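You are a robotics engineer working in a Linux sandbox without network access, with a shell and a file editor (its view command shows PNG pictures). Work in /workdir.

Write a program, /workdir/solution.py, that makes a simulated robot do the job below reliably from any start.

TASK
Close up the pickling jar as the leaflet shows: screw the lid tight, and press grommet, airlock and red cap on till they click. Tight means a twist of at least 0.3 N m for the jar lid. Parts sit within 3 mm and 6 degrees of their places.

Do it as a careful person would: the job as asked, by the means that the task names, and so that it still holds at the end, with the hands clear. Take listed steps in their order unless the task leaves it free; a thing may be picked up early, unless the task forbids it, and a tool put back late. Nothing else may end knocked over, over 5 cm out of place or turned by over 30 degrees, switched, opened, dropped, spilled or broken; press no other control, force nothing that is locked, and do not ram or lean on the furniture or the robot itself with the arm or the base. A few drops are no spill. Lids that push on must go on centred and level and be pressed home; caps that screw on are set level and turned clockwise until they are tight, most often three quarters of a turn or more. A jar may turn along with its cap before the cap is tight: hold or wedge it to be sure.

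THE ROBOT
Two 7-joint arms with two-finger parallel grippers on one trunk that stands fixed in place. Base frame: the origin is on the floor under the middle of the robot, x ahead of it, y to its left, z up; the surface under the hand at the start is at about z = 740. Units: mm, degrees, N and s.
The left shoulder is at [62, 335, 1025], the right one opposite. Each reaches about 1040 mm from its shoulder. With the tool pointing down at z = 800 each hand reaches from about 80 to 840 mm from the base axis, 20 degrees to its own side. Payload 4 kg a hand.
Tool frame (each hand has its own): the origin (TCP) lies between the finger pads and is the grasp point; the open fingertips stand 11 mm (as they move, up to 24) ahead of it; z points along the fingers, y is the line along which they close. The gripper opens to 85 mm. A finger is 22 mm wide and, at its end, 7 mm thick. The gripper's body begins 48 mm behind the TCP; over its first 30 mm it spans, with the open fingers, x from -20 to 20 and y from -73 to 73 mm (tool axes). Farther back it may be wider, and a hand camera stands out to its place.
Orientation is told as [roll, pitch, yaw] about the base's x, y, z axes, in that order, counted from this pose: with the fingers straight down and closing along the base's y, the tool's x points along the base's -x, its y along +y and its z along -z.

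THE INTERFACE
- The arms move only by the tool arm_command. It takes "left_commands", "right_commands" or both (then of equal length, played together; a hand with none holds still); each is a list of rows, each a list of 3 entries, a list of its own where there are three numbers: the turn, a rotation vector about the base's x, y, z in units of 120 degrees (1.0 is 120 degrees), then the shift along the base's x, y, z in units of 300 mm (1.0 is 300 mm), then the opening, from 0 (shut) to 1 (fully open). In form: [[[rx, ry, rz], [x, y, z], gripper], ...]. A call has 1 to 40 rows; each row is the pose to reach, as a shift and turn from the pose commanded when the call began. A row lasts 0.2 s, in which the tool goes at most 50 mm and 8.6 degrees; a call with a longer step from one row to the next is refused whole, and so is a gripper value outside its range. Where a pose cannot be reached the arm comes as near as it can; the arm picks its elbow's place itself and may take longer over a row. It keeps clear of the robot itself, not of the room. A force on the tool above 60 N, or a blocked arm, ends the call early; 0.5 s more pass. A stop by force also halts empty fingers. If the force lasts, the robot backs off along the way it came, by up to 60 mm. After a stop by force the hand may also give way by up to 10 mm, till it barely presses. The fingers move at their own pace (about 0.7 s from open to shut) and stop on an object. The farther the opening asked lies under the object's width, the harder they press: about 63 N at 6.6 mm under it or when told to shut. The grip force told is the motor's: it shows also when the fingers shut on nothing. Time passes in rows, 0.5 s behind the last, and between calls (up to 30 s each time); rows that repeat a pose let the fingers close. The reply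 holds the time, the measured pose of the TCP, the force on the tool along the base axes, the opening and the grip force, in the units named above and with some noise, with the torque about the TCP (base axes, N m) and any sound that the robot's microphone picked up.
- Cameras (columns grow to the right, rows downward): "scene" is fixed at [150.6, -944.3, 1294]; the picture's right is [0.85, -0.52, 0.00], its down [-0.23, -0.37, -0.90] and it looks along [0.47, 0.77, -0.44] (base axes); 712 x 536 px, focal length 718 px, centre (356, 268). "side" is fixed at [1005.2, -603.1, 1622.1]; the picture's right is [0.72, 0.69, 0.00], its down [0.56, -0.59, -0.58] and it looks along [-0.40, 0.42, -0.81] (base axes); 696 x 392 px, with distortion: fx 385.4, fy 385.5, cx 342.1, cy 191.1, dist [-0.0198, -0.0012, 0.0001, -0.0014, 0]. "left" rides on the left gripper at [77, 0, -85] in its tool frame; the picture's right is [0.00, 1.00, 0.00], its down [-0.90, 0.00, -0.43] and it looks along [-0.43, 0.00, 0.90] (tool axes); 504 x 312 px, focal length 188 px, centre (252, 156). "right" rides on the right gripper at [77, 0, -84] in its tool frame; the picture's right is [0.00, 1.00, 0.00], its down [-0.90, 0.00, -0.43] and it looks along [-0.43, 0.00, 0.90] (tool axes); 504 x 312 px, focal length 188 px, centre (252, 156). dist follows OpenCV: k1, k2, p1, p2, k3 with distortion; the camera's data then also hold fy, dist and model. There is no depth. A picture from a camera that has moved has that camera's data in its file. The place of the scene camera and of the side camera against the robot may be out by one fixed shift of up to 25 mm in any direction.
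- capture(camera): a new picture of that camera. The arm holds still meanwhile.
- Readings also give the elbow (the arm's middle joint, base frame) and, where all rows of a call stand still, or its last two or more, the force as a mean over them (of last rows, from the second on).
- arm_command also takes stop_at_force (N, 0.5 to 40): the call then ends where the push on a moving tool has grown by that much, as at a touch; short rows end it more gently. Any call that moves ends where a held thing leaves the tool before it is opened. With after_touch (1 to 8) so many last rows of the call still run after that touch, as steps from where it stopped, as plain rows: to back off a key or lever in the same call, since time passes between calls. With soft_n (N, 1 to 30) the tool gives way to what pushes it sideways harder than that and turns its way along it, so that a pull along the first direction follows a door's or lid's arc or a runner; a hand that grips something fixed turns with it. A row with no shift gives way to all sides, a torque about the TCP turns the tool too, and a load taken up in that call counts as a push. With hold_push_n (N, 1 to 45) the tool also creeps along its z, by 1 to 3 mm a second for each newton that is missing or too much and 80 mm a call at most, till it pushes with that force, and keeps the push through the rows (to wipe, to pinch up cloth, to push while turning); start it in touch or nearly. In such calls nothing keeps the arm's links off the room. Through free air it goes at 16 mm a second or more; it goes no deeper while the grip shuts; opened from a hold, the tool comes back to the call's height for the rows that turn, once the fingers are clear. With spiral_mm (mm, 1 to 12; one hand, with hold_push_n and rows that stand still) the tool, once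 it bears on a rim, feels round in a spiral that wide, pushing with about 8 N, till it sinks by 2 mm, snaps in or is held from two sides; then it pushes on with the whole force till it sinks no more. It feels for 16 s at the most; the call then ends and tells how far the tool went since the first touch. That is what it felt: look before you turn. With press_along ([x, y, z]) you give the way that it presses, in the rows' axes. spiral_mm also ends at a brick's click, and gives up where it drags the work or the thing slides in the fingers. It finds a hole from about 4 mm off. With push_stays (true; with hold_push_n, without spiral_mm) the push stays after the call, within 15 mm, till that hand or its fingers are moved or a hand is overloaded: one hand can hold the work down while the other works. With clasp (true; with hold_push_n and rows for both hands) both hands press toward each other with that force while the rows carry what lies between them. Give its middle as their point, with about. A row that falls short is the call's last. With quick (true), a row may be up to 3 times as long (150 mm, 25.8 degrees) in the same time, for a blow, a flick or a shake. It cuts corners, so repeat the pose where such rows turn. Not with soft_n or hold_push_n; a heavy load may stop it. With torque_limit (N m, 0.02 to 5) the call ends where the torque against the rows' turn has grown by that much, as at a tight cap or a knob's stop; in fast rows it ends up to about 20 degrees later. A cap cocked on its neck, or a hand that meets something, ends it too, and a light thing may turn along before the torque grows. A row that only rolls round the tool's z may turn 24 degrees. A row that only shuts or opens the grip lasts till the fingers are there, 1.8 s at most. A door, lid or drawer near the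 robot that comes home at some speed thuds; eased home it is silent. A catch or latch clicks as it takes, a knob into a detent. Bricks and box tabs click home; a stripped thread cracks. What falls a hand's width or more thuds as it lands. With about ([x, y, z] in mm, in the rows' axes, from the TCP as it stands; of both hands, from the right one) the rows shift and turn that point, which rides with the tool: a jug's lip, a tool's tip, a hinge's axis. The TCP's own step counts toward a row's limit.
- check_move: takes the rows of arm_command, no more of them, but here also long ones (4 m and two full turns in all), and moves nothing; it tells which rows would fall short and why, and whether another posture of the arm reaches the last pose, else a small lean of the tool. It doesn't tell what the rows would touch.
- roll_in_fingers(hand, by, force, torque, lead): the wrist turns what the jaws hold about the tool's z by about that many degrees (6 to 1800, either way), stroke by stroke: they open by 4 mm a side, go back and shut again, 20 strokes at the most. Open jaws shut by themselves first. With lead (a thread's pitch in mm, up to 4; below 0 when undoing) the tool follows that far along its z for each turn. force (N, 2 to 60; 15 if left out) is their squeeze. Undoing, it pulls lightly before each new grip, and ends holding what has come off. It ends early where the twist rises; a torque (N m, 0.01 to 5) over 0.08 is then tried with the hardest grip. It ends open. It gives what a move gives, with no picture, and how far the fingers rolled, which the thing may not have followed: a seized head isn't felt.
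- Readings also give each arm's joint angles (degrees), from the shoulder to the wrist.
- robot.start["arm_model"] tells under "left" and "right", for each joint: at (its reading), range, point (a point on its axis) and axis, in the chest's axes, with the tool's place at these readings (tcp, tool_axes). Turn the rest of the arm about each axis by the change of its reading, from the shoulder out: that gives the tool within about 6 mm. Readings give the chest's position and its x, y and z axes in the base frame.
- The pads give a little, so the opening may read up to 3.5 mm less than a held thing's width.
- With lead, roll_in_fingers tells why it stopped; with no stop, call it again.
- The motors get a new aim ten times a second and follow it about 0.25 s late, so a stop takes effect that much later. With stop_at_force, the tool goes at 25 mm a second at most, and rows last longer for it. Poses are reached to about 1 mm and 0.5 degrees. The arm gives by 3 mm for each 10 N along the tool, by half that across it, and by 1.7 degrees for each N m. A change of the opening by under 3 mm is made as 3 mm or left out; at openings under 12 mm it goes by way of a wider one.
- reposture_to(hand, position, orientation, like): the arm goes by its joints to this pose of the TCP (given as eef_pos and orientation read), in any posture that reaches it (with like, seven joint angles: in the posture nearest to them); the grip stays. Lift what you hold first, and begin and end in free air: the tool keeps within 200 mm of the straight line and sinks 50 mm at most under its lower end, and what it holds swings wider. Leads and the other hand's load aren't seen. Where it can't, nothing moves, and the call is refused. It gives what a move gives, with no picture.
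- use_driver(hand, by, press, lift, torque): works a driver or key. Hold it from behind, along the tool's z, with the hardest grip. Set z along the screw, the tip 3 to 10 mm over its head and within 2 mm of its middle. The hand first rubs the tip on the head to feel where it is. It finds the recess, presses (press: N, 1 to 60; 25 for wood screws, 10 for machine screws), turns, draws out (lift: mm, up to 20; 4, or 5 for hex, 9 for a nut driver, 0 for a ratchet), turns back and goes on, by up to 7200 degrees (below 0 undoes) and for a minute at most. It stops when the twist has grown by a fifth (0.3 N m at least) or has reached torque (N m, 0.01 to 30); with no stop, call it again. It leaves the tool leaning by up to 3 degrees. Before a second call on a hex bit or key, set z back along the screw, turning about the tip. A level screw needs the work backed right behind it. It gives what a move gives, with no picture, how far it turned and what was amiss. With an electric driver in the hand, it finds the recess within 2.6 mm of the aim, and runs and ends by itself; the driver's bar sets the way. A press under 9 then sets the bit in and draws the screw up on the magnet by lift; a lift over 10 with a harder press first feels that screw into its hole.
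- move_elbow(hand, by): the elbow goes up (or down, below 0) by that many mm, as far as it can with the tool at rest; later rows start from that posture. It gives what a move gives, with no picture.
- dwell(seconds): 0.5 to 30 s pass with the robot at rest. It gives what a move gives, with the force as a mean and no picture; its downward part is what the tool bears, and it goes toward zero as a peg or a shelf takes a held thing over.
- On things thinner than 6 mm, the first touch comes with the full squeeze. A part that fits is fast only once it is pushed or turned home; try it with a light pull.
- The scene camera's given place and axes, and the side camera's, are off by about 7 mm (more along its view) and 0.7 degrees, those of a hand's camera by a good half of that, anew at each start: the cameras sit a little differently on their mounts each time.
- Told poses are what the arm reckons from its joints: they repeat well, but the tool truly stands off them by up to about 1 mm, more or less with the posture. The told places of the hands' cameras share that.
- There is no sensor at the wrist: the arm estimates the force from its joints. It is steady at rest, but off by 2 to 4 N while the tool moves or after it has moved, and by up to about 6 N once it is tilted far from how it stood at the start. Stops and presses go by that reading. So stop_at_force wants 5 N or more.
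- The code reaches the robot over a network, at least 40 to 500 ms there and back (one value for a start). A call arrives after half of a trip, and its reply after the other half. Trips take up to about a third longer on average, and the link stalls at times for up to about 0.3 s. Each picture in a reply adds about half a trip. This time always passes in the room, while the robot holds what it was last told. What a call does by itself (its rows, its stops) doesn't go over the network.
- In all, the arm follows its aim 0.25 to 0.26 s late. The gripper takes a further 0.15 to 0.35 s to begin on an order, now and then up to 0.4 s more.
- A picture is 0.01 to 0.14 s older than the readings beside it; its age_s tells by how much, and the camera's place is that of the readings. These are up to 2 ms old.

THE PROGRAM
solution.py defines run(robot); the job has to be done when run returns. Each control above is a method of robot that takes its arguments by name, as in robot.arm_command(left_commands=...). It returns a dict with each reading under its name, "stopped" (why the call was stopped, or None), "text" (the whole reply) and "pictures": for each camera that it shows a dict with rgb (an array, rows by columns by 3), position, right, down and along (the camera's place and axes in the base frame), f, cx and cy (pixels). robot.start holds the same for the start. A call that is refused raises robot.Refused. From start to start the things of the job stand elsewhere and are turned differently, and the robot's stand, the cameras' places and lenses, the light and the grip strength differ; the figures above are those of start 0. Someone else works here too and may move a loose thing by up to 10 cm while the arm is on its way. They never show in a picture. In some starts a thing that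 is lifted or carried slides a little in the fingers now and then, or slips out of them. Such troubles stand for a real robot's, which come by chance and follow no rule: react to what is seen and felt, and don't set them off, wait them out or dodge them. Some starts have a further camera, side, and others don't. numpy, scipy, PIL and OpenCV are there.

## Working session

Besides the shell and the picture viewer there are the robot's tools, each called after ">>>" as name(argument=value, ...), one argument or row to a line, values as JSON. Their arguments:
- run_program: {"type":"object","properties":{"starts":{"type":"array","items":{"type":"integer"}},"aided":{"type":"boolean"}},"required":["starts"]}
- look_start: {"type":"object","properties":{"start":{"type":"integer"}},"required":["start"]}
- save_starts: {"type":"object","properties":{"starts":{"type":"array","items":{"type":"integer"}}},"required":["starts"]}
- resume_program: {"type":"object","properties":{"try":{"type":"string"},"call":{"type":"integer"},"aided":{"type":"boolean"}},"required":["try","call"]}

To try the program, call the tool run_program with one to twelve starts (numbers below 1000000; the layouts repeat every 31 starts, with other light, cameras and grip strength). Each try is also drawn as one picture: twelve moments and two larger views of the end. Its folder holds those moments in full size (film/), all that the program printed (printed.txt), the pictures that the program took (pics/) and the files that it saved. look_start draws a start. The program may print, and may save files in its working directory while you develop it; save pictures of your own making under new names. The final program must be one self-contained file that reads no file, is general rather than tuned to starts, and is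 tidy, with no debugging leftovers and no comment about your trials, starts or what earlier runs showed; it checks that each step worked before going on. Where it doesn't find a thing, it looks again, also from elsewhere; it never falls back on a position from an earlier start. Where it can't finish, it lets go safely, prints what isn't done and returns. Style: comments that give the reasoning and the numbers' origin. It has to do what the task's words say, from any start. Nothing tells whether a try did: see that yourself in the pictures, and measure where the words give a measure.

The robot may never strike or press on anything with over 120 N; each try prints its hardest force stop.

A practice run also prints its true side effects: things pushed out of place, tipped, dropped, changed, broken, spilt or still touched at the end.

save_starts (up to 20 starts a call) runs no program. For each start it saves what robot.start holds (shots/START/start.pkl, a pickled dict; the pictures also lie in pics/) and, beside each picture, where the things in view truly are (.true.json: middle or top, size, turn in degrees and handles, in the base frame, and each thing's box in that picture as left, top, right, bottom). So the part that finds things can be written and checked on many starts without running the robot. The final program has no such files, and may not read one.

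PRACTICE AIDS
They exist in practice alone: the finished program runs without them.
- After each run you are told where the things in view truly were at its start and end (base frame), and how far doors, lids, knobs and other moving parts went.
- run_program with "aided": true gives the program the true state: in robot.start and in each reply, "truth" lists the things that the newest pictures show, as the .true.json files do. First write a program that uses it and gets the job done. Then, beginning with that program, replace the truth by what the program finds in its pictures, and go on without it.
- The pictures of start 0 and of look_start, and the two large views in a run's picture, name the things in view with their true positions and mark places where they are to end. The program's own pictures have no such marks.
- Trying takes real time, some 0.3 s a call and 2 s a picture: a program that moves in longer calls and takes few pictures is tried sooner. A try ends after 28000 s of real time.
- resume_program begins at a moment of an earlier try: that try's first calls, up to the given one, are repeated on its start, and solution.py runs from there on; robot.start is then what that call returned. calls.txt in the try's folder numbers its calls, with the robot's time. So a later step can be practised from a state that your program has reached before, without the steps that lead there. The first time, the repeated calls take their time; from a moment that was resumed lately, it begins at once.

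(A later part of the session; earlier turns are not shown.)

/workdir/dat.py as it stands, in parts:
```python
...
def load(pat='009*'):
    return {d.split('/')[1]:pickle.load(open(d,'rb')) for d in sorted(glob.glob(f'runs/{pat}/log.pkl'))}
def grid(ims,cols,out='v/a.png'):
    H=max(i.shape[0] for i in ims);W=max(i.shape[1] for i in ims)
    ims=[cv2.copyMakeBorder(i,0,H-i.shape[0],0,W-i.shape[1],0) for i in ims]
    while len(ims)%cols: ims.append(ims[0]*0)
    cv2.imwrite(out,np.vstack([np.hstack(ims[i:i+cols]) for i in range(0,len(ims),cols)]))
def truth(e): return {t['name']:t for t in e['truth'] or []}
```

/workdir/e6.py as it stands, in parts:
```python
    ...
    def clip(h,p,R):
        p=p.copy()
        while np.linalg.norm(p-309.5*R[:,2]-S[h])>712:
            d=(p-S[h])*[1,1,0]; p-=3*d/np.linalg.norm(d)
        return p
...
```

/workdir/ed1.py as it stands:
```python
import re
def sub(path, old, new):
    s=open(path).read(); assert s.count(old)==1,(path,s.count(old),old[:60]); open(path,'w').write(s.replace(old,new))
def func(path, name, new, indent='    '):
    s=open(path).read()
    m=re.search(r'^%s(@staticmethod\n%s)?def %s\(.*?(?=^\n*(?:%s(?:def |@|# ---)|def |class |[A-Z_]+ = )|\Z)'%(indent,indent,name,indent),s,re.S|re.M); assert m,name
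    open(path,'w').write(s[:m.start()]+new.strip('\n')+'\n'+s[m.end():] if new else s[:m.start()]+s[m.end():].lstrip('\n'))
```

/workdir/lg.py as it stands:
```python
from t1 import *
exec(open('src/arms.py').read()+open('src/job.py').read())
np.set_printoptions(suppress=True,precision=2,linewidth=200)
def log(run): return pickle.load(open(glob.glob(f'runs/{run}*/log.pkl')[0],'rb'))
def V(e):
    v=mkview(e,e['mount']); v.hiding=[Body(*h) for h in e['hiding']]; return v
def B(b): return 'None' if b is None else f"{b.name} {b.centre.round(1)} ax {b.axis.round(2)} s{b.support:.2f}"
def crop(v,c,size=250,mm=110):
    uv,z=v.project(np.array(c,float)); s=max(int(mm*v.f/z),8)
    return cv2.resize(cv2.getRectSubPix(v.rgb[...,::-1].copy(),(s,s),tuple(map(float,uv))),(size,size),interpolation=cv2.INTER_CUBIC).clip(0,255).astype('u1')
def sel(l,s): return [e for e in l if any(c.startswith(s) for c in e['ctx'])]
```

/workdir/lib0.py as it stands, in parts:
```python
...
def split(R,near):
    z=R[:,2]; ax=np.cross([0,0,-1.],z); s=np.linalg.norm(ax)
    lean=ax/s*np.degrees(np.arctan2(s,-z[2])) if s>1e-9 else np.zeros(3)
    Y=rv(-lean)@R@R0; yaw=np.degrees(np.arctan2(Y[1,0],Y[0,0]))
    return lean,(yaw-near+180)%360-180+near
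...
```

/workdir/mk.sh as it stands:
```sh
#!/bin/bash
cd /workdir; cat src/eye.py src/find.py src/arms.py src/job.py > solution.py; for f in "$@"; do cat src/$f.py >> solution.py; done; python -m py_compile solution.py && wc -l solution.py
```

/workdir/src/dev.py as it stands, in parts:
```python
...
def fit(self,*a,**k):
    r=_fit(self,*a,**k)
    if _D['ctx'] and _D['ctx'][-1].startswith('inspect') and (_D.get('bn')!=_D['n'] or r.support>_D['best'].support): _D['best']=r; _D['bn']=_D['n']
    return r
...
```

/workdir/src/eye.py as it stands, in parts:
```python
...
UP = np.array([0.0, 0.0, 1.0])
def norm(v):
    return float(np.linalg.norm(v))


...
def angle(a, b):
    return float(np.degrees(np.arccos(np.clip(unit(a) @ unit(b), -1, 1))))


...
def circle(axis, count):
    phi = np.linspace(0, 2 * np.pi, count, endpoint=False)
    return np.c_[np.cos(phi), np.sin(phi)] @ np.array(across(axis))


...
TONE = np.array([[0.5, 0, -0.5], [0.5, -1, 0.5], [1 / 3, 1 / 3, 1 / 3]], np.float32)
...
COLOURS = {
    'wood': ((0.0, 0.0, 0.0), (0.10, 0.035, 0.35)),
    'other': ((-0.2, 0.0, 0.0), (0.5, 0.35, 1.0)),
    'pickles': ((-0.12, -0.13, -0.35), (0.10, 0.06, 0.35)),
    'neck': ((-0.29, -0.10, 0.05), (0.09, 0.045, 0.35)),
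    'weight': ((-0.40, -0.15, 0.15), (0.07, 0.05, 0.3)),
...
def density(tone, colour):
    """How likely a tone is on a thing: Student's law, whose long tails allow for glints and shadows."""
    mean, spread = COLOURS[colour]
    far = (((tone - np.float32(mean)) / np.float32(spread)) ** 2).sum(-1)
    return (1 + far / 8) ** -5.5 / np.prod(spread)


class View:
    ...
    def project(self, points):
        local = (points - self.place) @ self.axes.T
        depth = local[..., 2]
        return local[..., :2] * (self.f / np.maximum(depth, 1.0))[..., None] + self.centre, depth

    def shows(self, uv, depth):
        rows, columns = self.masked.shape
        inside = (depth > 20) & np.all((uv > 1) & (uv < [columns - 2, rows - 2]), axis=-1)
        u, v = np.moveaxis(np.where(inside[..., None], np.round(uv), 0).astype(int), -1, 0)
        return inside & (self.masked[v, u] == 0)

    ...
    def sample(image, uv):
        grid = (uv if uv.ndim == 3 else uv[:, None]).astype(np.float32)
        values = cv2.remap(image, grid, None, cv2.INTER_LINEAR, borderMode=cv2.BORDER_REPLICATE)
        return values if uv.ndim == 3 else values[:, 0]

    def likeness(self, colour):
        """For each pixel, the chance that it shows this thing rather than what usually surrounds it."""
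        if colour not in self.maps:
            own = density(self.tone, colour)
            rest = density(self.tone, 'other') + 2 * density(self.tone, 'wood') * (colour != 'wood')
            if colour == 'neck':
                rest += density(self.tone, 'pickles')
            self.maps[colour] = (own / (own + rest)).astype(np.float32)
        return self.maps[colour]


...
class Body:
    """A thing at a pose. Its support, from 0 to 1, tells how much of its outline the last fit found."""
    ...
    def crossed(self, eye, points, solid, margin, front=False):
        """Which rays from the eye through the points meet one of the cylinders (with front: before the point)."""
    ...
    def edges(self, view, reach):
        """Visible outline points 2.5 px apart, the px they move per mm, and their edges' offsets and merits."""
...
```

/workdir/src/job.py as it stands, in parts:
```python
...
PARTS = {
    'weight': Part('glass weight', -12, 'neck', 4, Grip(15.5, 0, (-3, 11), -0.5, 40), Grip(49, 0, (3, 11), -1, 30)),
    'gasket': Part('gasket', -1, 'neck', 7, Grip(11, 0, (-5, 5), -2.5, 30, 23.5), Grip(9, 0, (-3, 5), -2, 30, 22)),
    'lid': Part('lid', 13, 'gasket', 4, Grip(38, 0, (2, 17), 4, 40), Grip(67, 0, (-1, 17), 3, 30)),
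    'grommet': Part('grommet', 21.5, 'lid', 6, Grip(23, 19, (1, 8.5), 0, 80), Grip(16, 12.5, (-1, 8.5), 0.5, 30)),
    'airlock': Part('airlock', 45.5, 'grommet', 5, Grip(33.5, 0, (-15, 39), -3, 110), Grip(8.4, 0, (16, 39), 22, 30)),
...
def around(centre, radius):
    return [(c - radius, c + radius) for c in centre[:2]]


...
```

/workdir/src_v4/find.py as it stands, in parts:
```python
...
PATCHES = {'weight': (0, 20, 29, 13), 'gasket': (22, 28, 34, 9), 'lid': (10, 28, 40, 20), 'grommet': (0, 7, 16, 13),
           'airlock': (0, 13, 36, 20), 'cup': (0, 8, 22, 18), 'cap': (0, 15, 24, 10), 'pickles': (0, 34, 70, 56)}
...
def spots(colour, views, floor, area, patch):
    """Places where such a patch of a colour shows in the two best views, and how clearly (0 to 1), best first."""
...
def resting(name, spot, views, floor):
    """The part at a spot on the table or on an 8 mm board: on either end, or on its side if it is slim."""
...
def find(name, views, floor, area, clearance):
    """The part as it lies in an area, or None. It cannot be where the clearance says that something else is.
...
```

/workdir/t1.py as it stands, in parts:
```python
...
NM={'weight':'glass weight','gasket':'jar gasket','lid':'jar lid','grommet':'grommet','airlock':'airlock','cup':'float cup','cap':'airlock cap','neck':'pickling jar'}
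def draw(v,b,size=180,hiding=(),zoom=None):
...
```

```bash
cd /workdir; cat > c1.py <<'E'
from lg import *
def mask_px(v,b):
    uv,z=v.project(b.centre); r=int(50*v.f/z); u,w=np.meshgrid(np.arange(int(uv[0])-r,int(uv[0])+r),np.arange(int(uv[1])-r,int(uv[1])+r))
    P=np.c_[u.ravel(),w.ravel()].astype(float); ok=v.shows(P,np.full(len(P),100.)); P=P[ok]
    pts=v.place+np.c_[(P-v.centre)/v.f,np.ones(len(P))]@v.axes*z
    m=np.any([b.crossed(v.place,pts,s,-.9) for s in b.solids],axis=0)
    if b.name=='gasket':
        way=pts-v.place; thru=np.ones(len(P),bool)
        for lv in(5,-5):
            t=((b.centre+lv*b.axis-v.place)@b.axis)/(way@b.axis); thru&=np.linalg.norm(v.place+t[:,None]*way-b.centre-lv*b.axis,axis=1)<22.5
        m&=~thru
    for o in v.hiding:
        if o.name!=b.name:
            for s in o.solids: m&=~o.crossed(v.place,pts,s,2,front=True)
    P=P[m].astype(int); return v.tone[P[:,1],P[:,0]]
if __name__=='__main__':
  out=[]
  for d in sorted(glob.glob('runs/01[45678]*')):
    l=pickle.load(open(d+'/log.pkl','rb')); G={}
    for e in l:
        c=[c for c in e['ctx'] if c.startswith('locate')]
        if c:
            n=c[0].split()[1]; t=truth(e).get(NM[n])
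            if t: G.setdefault((n,tuple(t['centre'])),[]).append(e)
    for (n,c),es in G.items():
        if len(es)<2: continue
        vs=[V(e) for e in es[:2]]; b=resting(n,np.array(c),vs,740)
        if norm(b.centre-c)<5:
            for v in vs: out.append((d[5:],n,b.support,mask_px(v,b)))
  pickle.dump(out,open('tones.pkl','wb')); print(len(out))
E
time python c1.py; cat > c2.py <<'E'
from lg import *
out=pickle.load(open('tones.pkl','rb'))
def like(t,c): o=density(t,c); return o/(o+density(t,'other')+2*density(t,'wood'))
for n in PARTS:
    R=[(like(t,n).mean(),d,s,np.median(t,0)) for d,m,s,t in out if m==n and len(t)>30]; R.sort(key=lambda r:r[0])
    A=np.vstack([t[np.random.randint(len(t),size=200)] for d,m,s,t in out if m==n and len(t)>30])
    print(n,len(R),'like pct',np.percentile([r[0] for r in R],[0,5,25,50]).round(2),'sup',np.percentile([r[2] for r in R],[0,5,25,50]).round(2),'med',np.median(A,0),'sd',(np.percentile(A,84,0)-np.percentile(A,16,0))/2,COLOURS[n])
    for r in R[:3]: print('     ',r[1],round(r[0],2),round(r[2],2),r[3])
E
python c2.py
```

```text
556
weight 90 like pct [0.82 0.9  0.96 0.97] sup [0.5  0.58 0.62 0.66] med [-0.4  -0.14  0.12] sd [0.05 0.04 0.21] ((-0.4, -0.15, 0.15), (0.07, 0.05, 0.3))
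      018_start2044 0.82 0.65 [-0.34 -0.16  0.09]
      015_start176 0.86 0.6 [-0.5  -0.09  0.76]
      015_start176 0.87 0.6 [-0.49 -0.1   0.83]
gasket 96 like pct [0.39 0.71 0.86 0.9 ] sup [0.16 0.43 0.56 0.61] med [ 0.46  0.14 -0.24] sd [0.1  0.07 0.45] ((0.42, 0.15, -0.2), (0.14, 0.09, 0.3))
      016_start1024 0.39 0.43 [ 0.46  0.57 -0.34]
      018_start2042 0.41 0.16 [ 0.27  0.01 -0.3 ]
      018_start2042 0.57 0.16 [ 0.32 -0.   -0.1 ]
lid 76 like pct [0.4  0.66 0.82 0.88] sup [0.36 0.5  0.57 0.64] med [-0.27  0.04  0.51] sd [0.04 0.01 0.33] ((-0.29, 0.04, 0.55), (0.055, 0.035, 0.25))
      015_start1026 0.4 0.56 [-0.19  0.01  0.16]
      015_start1026 0.5 0.56 [-0.19  0.03  0.14]
      018_start2044 0.63 0.6 [-0.23  0.03  0.34]
grommet 80 like pct [0.91 0.92 0.95 0.96] sup [0.45 0.49 0.62 0.66] med [-0.31  0.07 -1.31] sd [0.06 0.03 0.53] ((-0.3, 0.06, -1.3), (0.1, 0.06, 0.45))
      015_start185 0.91 0.49 [-0.28  0.06 -1.07]
      015_start176 0.91 0.67 [-0.28  0.08 -1.89]
      014_start164 0.91 0.51 [-0.25  0.08 -1.06]
airlock 76 like pct [0.81 0.93 0.96 0.97] sup [0.34 0.37 0.48 0.55] med [-0.42  0.03  0.38] sd [0.06 0.02 0.21] ((-0.36, 0.02, 0.35), (0.12, 0.035, 0.35))
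      018_start2044 0.81 0.36 [-0.3   0.01  0.1 ]
      017_start196 0.87 0.42 [-0.32  0.02  0.13]
      018_start2044 0.91 0.36 [-0.39  0.02  0.15]
cup 64 like pct [0.73 0.83 0.95 0.97] sup [0.48 0.52 0.61 0.66] med [ 0.6  -0.65 -0.09] sd [0.16 0.14 0.38] ((0.62, -0.65, -0.1), (0.25, 0.22, 0.35))
      018_start2031 0.73 0.51 [ 0.49 -0.52 -0.39]
      017_start190 0.82 0.48 [ 0.46 -0.46 -0.22]
      018_start2032 0.82 0.65 [ 0.54 -0.59 -0.01]
cap 74 like pct [0.79 0.95 0.97 0.98] sup [0.49 0.57 0.66 0.7 ] med [ 0.46  0.71 -0.55] sd [0.11 0.09 0.3 ] ((0.35, 0.62, -0.35), (0.22, 0.2, 0.4))
      017_start201 0.79 0.6 [ 0.23  0.58 -0.37]
      015_start1028 0.94 0.75 [ 0.6   0.79 -0.97]
      015_start1028 0.94 0.75 [ 0.6   0.78 -1.08]
real	0m41.802s
user	0m40.837s
sys	0m1.035s
```

```bash
cd /workdir; cat > c3.py <<'E'
from lg import *
def groups(pat,name):
  for d in sorted(glob.glob(f'runs/{pat}*')):
    l=pickle.load(open(d+'/log.pkl','rb')); G={}
    for e in l:
        c=[c for c in e['ctx'] if c.startswith('locate '+name)]; t=truth(e).get(NM[name])
        if c and t: G.setdefault((tuple(t['centre']),t['tilt']),[]).append(e)
    for (c,tilt),es in G.items():
        if len(es)>1: yield d[5:],np.array(c),tilt,es[:2]
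if __name__=='__main__':
  Gs=list(groups('01[45678]','gasket'))
  for model in [COLOURS['gasket'],((0.42,0.11,-0.25),(0.13,0.11,0.45)),((0.40,0.08,-0.25),(0.12,0.10,0.5)),((0.38,0.08,-0.2),(0.13,0.10,0.45))]:
    COLOURS['gasket']=model; R=[]
    for d,c,tilt,es in Gs:
        vs=[V(e) for e in es]; b=find('gasket',vs,740,around(c,40),lambda p:np.full(p.shape[:-1],50.))
        R.append((b.support,norm(b.centre-c),abs(angle(b.axis,UP)-tilt),d) if b else (0,99,99,d))
    A=np.array([r[:3] for r in R]); print(model,np.percentile(A[:,0],[0,5,25,50]).round(2),np.percentile(A[:,1],[50,90]).round(1),[(r[3],round(r[0],2),round(r[1]),round(r[2])) for r in R if r[0]<.42 or r[1]>4 or r[2]>9])
E
python c3.py
```

```text
((0.42, 0.15, -0.2), (0.14, 0.09, 0.3)) [0.   0.43 0.56 0.61] [1. 2.] [('017_start193', 0.41, 2, 2), ('018_start2042', 0, 99, 99)]
((0.42, 0.11, -0.25), (0.13, 0.11, 0.45)) [0.   0.4  0.54 0.57] [1. 2.] [('014_start175', 0.39, 2, 0), ('017_start193', 0.37, 2, 2), ('018_start2042', 0, 99, 99)]
((0.4, 0.08, -0.25), (0.12, 0.1, 0.5)) [0.   0.39 0.52 0.57] [1. 2.] [('014_start175', 0.38, 2, 0), ('016_start1024', 0.42, 2, 2), ('017_start193', 0.35, 2, 2), ('018_start2042', 0, 99, 99)]
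((0.38, 0.08, -0.2), (0.13, 0.1, 0.45)) [0.36 0.4  0.52 0.57] [0.9 1.9] [('014_start175', 0.38, 2, 0), ('016_start1024', 0.41, 2, 2), ('017_start193', 0.36, 2, 2), ('018_start2042', 0.39, 1, 1)]
```

```bash
cd /workdir; cat > q1.py <<'E'
from c3 import *
d,c,tilt,es=next(groups('018_start2042','gasket')); ims=[]
for model in [COLOURS['gasket'],((0.42,0.11,-0.25),(0.13,0.11,0.45))]:
    COLOURS['gasket']=model; vs=[V(e) for e in es]
    print(spots('gasket',vs,740,around(c,40),PATCHES['gasket'])[:2]); print(B(resting('gasket',c,vs,740)))
    b=Body('gasket',c,[-.2,-.1,.97]).fit(vs,(4,3,2.5)); print(B(b))
    for v in vs:
        ims.append(draw(v,b,300)); w=V(es[0]) ; import copy; w=copy.copy(v); w.rgb=np.dstack([v.likeness('gasket')*255]*3); ims.append(draw(w,b,300))
        e=b.edges(v,2.5); print(len(e[3]),np.percentile(e[3],[10,50,90]).round(2),np.percentile(abs(e[2]),[50,75,90]).round(2))
grid(ims,4)
E
python q1.py
```

```text
[(array([574.,  72., 749.]), 0.44009023904800415)]
gasket [571.1  71.8 748.8] ax [ 0.1   0.17 -0.98] s0.16
gasket [573.5  69.5 749.9] ax [-0.21  0.    0.98] s0.30
81 [0.19 0.44 0.55] [0.2  0.45 0.59]
106 [0.14 0.28 0.45] [0.26 0.44 0.55]
[(array([574.,  72., 749.]), 0.4955325126647949)]
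gasket [573.5  69.5 749.9] ax [-0.22  0.    0.98] s0.33
gasket [573.5  69.5 749.9] ax [-0.22  0.    0.98] s0.33
81 [0.18 0.5  0.61] [0.21 0.44 0.59]
106 [0.14 0.3  0.5 ] [0.26 0.46 0.59]
```

View /workdir/v/a.png

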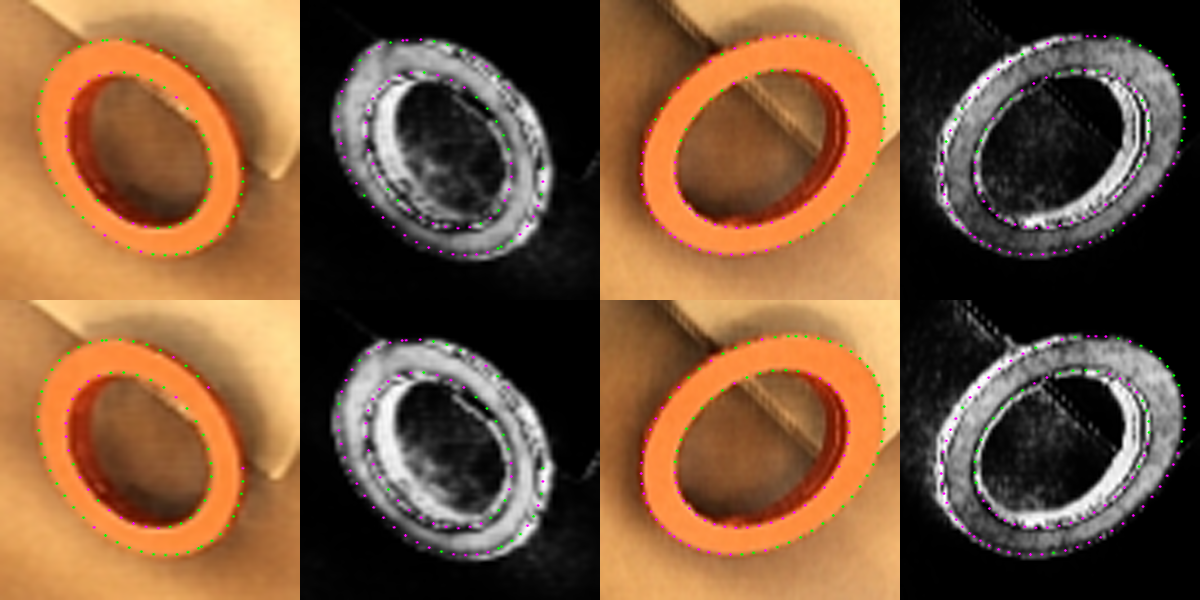

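```bash
cd /workdir; cat > c4.py <<'E'
from c3 import *
import sys
for n in PARTS:
    R=[]
    for d,c,tilt,es in groups('01[45678]',n):
        vs=[V(e) for e in es]; b=find(n,vs,740,around(c,40),lambda p:np.full(p.shape[:-1],50.))
        R.append((b.support,norm(b.centre-c),abs(angle(b.axis,UP)-tilt),d) if b else (0,99,99,d))
    A=np.array([r[:3] for r in R]); print(n,len(R),np.percentile(A[:,0],[0,5,25,50]).round(2),np.percentile(A[:,1],[50,90]).round(1),[(r[3][:3]+r[3][9:],round(r[0],2),round(r[1]),round(r[2])) for r in R if r[0]<.4 or r[1]>4 or r[2]>12],flush=True)
E
python c4.py > v/before.txt; cat v/before.txt; python - <<'E'
from c3 import *
d,c,tilt,es=next(groups('018_start2042','gasket')); v=V(es[1]); uv,_=v.project(c+[-1,0,5]+25*circle([-.21,0,.98],12)); print(v.sample(v.rgb,uv).round().tolist())
from ed1 import *
func('src/eye.py','density','''
def density(tone, colour, clipped):
    """How likely a tone is on a thing: Student's law, whose long tails allow for glints and shadows.

    The light is warm, so red is the channel that clips. There it may truly be up to 40 % higher.
    """
    mean, spread = np.float32(COLOURS[colour])
    off, redder = (tone - mean) / spread, TONE[:, 0] / spread
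    off[clipped] += np.outer(np.clip(-off[clipped] @ redder / (redder @ redder), 0, np.log(1.4)), redder)
    return (1 + (off ** 2).sum(-1) / 8) ** -5.5 / np.prod(spread)
''',indent='')
sub('src/eye.py','''            own = density(self.tone, colour)
            rest = density(self.tone, 'other') + 2 * density(self.tone, 'wood') * (colour != 'wood')
            if colour == 'neck':
                rest += density(self.tone, 'pickles')
            self.maps[colour] = (own / (own + rest)).astype(np.float32)
''','''            odds = {'other': 1, 'wood': 2, **({'pickles': 1} if colour == 'neck' else {}), colour: 1}
            chances = {name: odds[name] * density(self.tone, name, self.rgb[..., 0] > 250) for name in odds}
            self.maps[colour] = np.float32(chances[colour] / sum(chances.values()))
''')
E
python c4.py
```

```text
weight 45 [0.5  0.58 0.62 0.66] [1.4 2.5] []
gasket 48 [0.   0.43 0.56 0.61] [1. 2.] [('0182042', 0, 99, 99)]
lid 38 [0.   0.46 0.57 0.64] [1.  1.7] [('0151026', 0, 99, 99), ('017193', 0.36, 1, 0)]
grommet 43 [0.41 0.46 0.54 0.66] [1.1 1.8] [('014178', 0.46, 6, 144), ('016173', 0.41, 5, 63)]
airlock 40 [0.   0.32 0.46 0.54] [1.3 2.1] [('014175', 0.37, 1, 1), ('016173', 0.34, 2, 1), ('017193', 0.39, 1, 2), ('0182039', 0, 99, 99), ('0182044', 0.36, 2, 1), ('0182044', 0, 99, 99)]
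cup 32 [0.48 0.53 0.61 0.66] [1.1 1.9] []
cap 37 [0.49 0.57 0.66 0.7 ] [1.6 2.1] []
[[255.0, 140.0, 60.0], [255.0, 142.0, 62.0], [251.0, 138.0, 60.0], [253.0, 147.0, 69.0], [255.0, 147.0, 68.0], [255.0, 144.0, 68.0], [255.0, 143.0, 65.0], [255.0, 141.0, 62.0], [255.0, 140.0, 63.0], [254.0, 137.0, 58.0], [255.0, 142.0, 65.0], [253.0, 139.0, 61.0]]
weight 45 [0.5  0.58 0.62 0.66] [1.4 2.5] []
gasket 48 [0.41 0.46 0.56 0.61] [0.9 1.9] []
lid 38 [0.   0.46 0.58 0.64] [1.  1.7] [('0151026', 0, 99, 99), ('017193', 0.36, 1, 0)]
grommet 43 [0.41 0.46 0.54 0.66] [1.1 1.8] [('014178', 0.46, 6, 144), ('016173', 0.41, 5, 63)]
airlock 40 [0.   0.32 0.46 0.54] [1.3 2.1] [('014175', 0.37, 1, 1), ('016173', 0.34, 2, 1), ('017193', 0.39, 1, 2), ('0182039', 0, 99, 99), ('0182044', 0.36, 2, 1), ('0182044', 0, 99, 99)]
cup 32 [0.48 0.52 0.61 0.66] [1.1 1.9] []
cap 37 [0.49 0.57 0.66 0.7 ] [1.5 2.1] []
```

```bash
cd /workdir; ls; wc -l src/*.py; cat mk.sh; cat src/dev.py
```

```text
__pycache__
air.pkl
allt.pkl
ba.pkl
ba.py
c1.py
c2.py
c3.py
c4.py
cal.pkl
cal.py
cst.py
dat.py
e.py
e2.py
e3.py
e4.py
e5.py
e6.py
ed1.py
ev.sh
fing.py
fing2.py
found.pkl
found_old.pkl
fz.py
lg.py
lib0.py
mk.sh
mont.py
mounts.pkl
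o1.py
o2.py
o3.py
ortho.py
p1.py
p2.py
p3.py
p4.py
pics
q1.py
q2.py
runs
seg.sh
sg.sh
short.sh
shots
solution.py
src
src_v2
src_v3
src_v4
start0
stub.py
t1.py
t10.py
t11.py
t12.py
t13.py
t14.py
t15.py
t16.py
t17.py
t18.py
t19.py
t2.py
t3.py
t4.py
t5.py
t6.py
t7.py
t8.py
t9.py
tab.py
tones.pkl
tq.py
v
vlog.py
   207 src/arms.py
    92 src/dev.py
   426 src/eye.py
   292 src/eye_v1.py
   122 src/find.py
   794 src/job.py
  1933 total
#!/bin/bash
cd /workdir; cat src/eye.py src/find.py src/arms.py src/job.py > solution.py; for f in "$@"; do cat src/$f.py >> solution.py; done; python -m py_compile solution.py && wc -l solution.py


# ======== DEV LOGGING
import pickle, os, time, traceback, zlib
np.set_printoptions(suppress=True, linewidth=200)
_NM={'weight':'glass weight','gasket':'jar gasket','lid':'jar lid','grommet':'grommet','airlock':'airlock','cup':'float cup','cap':'airlock cap','neck':'pickling jar'}
_D=dict(views=[],truth={},t=0,n=0,ctx=[])
def _r(v,k=1): return '['+','.join(f'{x:.{k}f}' for x in np.ravel(v))+']'
def L(*a):
    with open('dbg.txt','a') as f: print(f"{_D['t']:.0f}s #{_D['n']}",*a,file=f)
def _b(b):
    if b is None: return 'None'
    t=_D['truth'].get(_NM[b.name]); s=f"{b.name} {_r(b.centre)} tilt {angle(b.axis,UP):.1f} sup {b.support:.2f}"
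    if t: s+=f" ERR {_r(b.centre-np.array(t['centre'])-(b.name=='neck')*46*UP)} ttilt {t['tilt']}"
    return s
class _Robot:
    def __init__(s,robot): s.robot=robot; s.start=robot.start; s.Refused=robot.Refused
    def __getattr__(s,name):
        def call(**k):
            r=getattr(s.robot,name)(**k); _D['n']+=1; _D['t']=r.get('time_s',_D['t'])
            for t in r.get('truth') or []: _D['truth'][t['name']]=t
            if name in('capture','check_move') and r.get('heard'): L('HEARD in',name,r['heard'])
            if name=='capture': _D['pic']=r['pictures'][k['camera']]; _D['seen']=r.get('truth'); return r
            if name=='check_move':
                x=[str(v)[:150] for a,v in r.items() if 'would fall' in a]
                if x: L('  . check',x)
                return r
            h=k.get('hand') or ('left' if 'left_commands' in k else 'right'); rows=k.get(h+'_commands',[])
            x={a[:40]:str(b)[:110] for a,b in r.items() if b is not None and (a in('stopped','heard') or 'reach' in a)}
            L('  .',h[0],len(rows),_r(r[h+'_eef_pos']),_r(r[h+'_orientation']),'F',_r(r[h+'_contact_force']),'Tz',r[h+'_torque'][2],'w',r[h+'_grip_width'],r[h+'_grip_force'],'q',_r(r[h+'_joint angles'],0),x or '')
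            if r.get('heard'): L('HEARD',r['heard'],'F',_r(r[h+'_contact_force']))
            if name=='reposture_to' and _D['n']>2: L('-- untwist',h)
            return r
        return call
def _wrap(name,after=None,before=None):
    f=getattr(Job,name)
    def g(self,*a,**k):
        _D['ctx'].append(name+' '+' '.join(x if isinstance(x,str) else x.name for x in a if isinstance(x,(str,Body))))
        if before: before(self,*a)
        try: r=f(self,*a,**k)
        except Trouble as e:
            if not getattr(e,'told',0): L('TROUBLE in',name,e,''); e.told=1
            raise
        finally: _D['ctx'].pop()
        if after: after(self,r,*a)
        return r
    setattr(Job,name,g)
def _look(self,v,hand):
    _D['views'].append(dict(tag=' '.join(_D['ctx'][-2:-1])+f" {_D['t']:.0f}s",ctx=list(_D['ctx']),cam=hand,pic=_D['pic'],left=tuple(self.arms.pose('left')),right=tuple(self.arms.pose('right')),w={h:self.arms.width(h) for h in OTHER},truth=_D['seen'],mount=self.mounts[hand],hiding=[(b.name,b.centre.copy(),b.axis.copy(),b.squash) for b in v.hiding]))
_wrap('look',_look); _wrap('take')
_wrap('get_ready',lambda s,r:L('mounts',*[_r(m) for m in s.mounts.values()]))
_wrap('search',lambda s,r,names:[L('found',_b(b)) for b in [s.stack['neck']]+[s.loose.get(n) for n in names]])
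_wrap('locate',lambda s,r,name,hand:L('located',hand,len(r),_b(s.loose[name]),f'open {open_end(s.loose[name],r):.2f}' if name=='cup' else ''))
_wrap('choose',lambda s,g,*a:L('grasp',g.hand,f'cost {g.cost:.1f} slant {g.slant} lean {angle(g.pose.axes[:,2],-UP):.0f} twist {lean_and_twist(g.hand,g.pose)[1]:.0f} open {g.opening} w {g.grip.width}'))
_wrap('close_on',lambda s,r,b,g:L('take',r,'w',s.arms.width(g.hand),'f',s.arms.read(g.hand,'grip_force'),_r(s.held[g.hand].centre) if r else ''))
_wrap('refit',lambda s,r,h,v:L('refit',len(v),_b(s.in_hand(h).fit(v,(2.5,),loose=(.01,.01))),'tool',_r(s.held[h].centre),f'{angle(s.held[h].axis,-UP):.1f}'))
_wrap('line_up',lambda s,r,n,own,side:L('line_up',n,'rim',_r(s.rim),'true',_D['truth'].get(_NM[n],{}).get('centre'),'side',_r(side.place-s._p),'sup',*[f'{Body(n,s.stack[n].centre).fit(v,(2.5,),loose=(.01,.01)).support:.2f}' for v in(own,[side])]),lambda s,n,own,side:setattr(s,'_p',side.place))
_wrap('set_in',lambda s,r,n,h:L('set_in',n,f'gap {s.in_hand(h).centre[2]-s.rim[2]-PARTS[n].seat:.1f}','F',_r(s.arms.read(h,'contact_force'))))
_wrap('press',lambda s,r,h,c:L('pressed',s.arms.clicks,'of',c))
_wrap('inspect',lambda s,r,n,*a:L('inspect',r[1],_b(_D['best']),'off',_r(_D['best'].centre-s.rim-PARTS[n].seat*UP)))
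_wrap('put_down',None,lambda s,h:L('-- put_down',h))
_wrap('tighten',lambda s,r,h,i,t:L('tight',r,f'idle {i:.2f}'))
for _n in('hand_over','turn_lid','press_on','survey','lift_off','retrieve'): _wrap(_n,None,lambda s,*a,n=_n:L('--',n))
_wrap('assemble',None,lambda s,n:L('=====',n))
_fit=Body.fit
def fit(self,*a,**k):
    r=_fit(self,*a,**k)
    if _D['ctx'] and _D['ctx'][-1].startswith('inspect') and (_D.get('bn')!=_D['n'] or r.support>_D['best'].support): _D['best']=r; _D['bn']=_D['n']
    return r
Body.fit=fit
_run=run
def run(robot):
    t0=time.process_time()
    try: _run(_Robot(robot))
    except Exception: L(traceback.format_exc()); print('CRASH',traceback.format_exc()[-300:])
    finally: L('cpu',round(time.process_time()-t0)); pickle.dump(_D['views'],open('log.pkl','wb'))
_DROPS={2031:dict(weight=(1,.5),airlock=(1,.9)),2032:dict(gasket=(1,.6),cup=(1,.6)),2034:dict(lid=(1,.6),cap=(1,.9)),2037:dict(grommet=(1,.6),weight=(2,1)),
2039:dict(airlock=(1,.5),gasket=(1,1)),2040:dict(cup=(1,1),lid=(1,1)),2042:dict(cap=(1,.5),grommet=(1,1)),2043:dict(weight=(1,1),grommet=(2,1),cap=(2,1)),2044:dict(gasket=(2,1),lid=(2,1),airlock=(2,1),cup=(2,1))}
_S=int(os.getcwd().split('start')[-1]) if 'start' in os.getcwd() else -1

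# test hook: let a carried part go part-way along its n-th carry, as if it had slipped
_DROP=dict(_DROPS.get(_S,{})); _tr=Job.travel; _N={}
def travel(self,hand,goal):
    n=self.held[hand].name if hand in self.held else None
    if n in _DROP:
        _N[n]=_N.get(n,0)+1
        if _N[n]==_DROP[n][0]:
            a=self.arms; rows=self.route(hand,a.pose(hand),goal,self.held[hand]); k=max(1,int(len(rows)*_DROP[n][1]))
            a.go(hand,rows[:k]); ask=a.asked[hand]; L('-- DROP',n,_r(self.in_hand(hand).centre))
            a.grip(hand,min(a.width(hand)+25,85)); a.grip(hand,ask); del _DROP[n]
    return _tr(self,hand,goal)
Job.travel=travel
```

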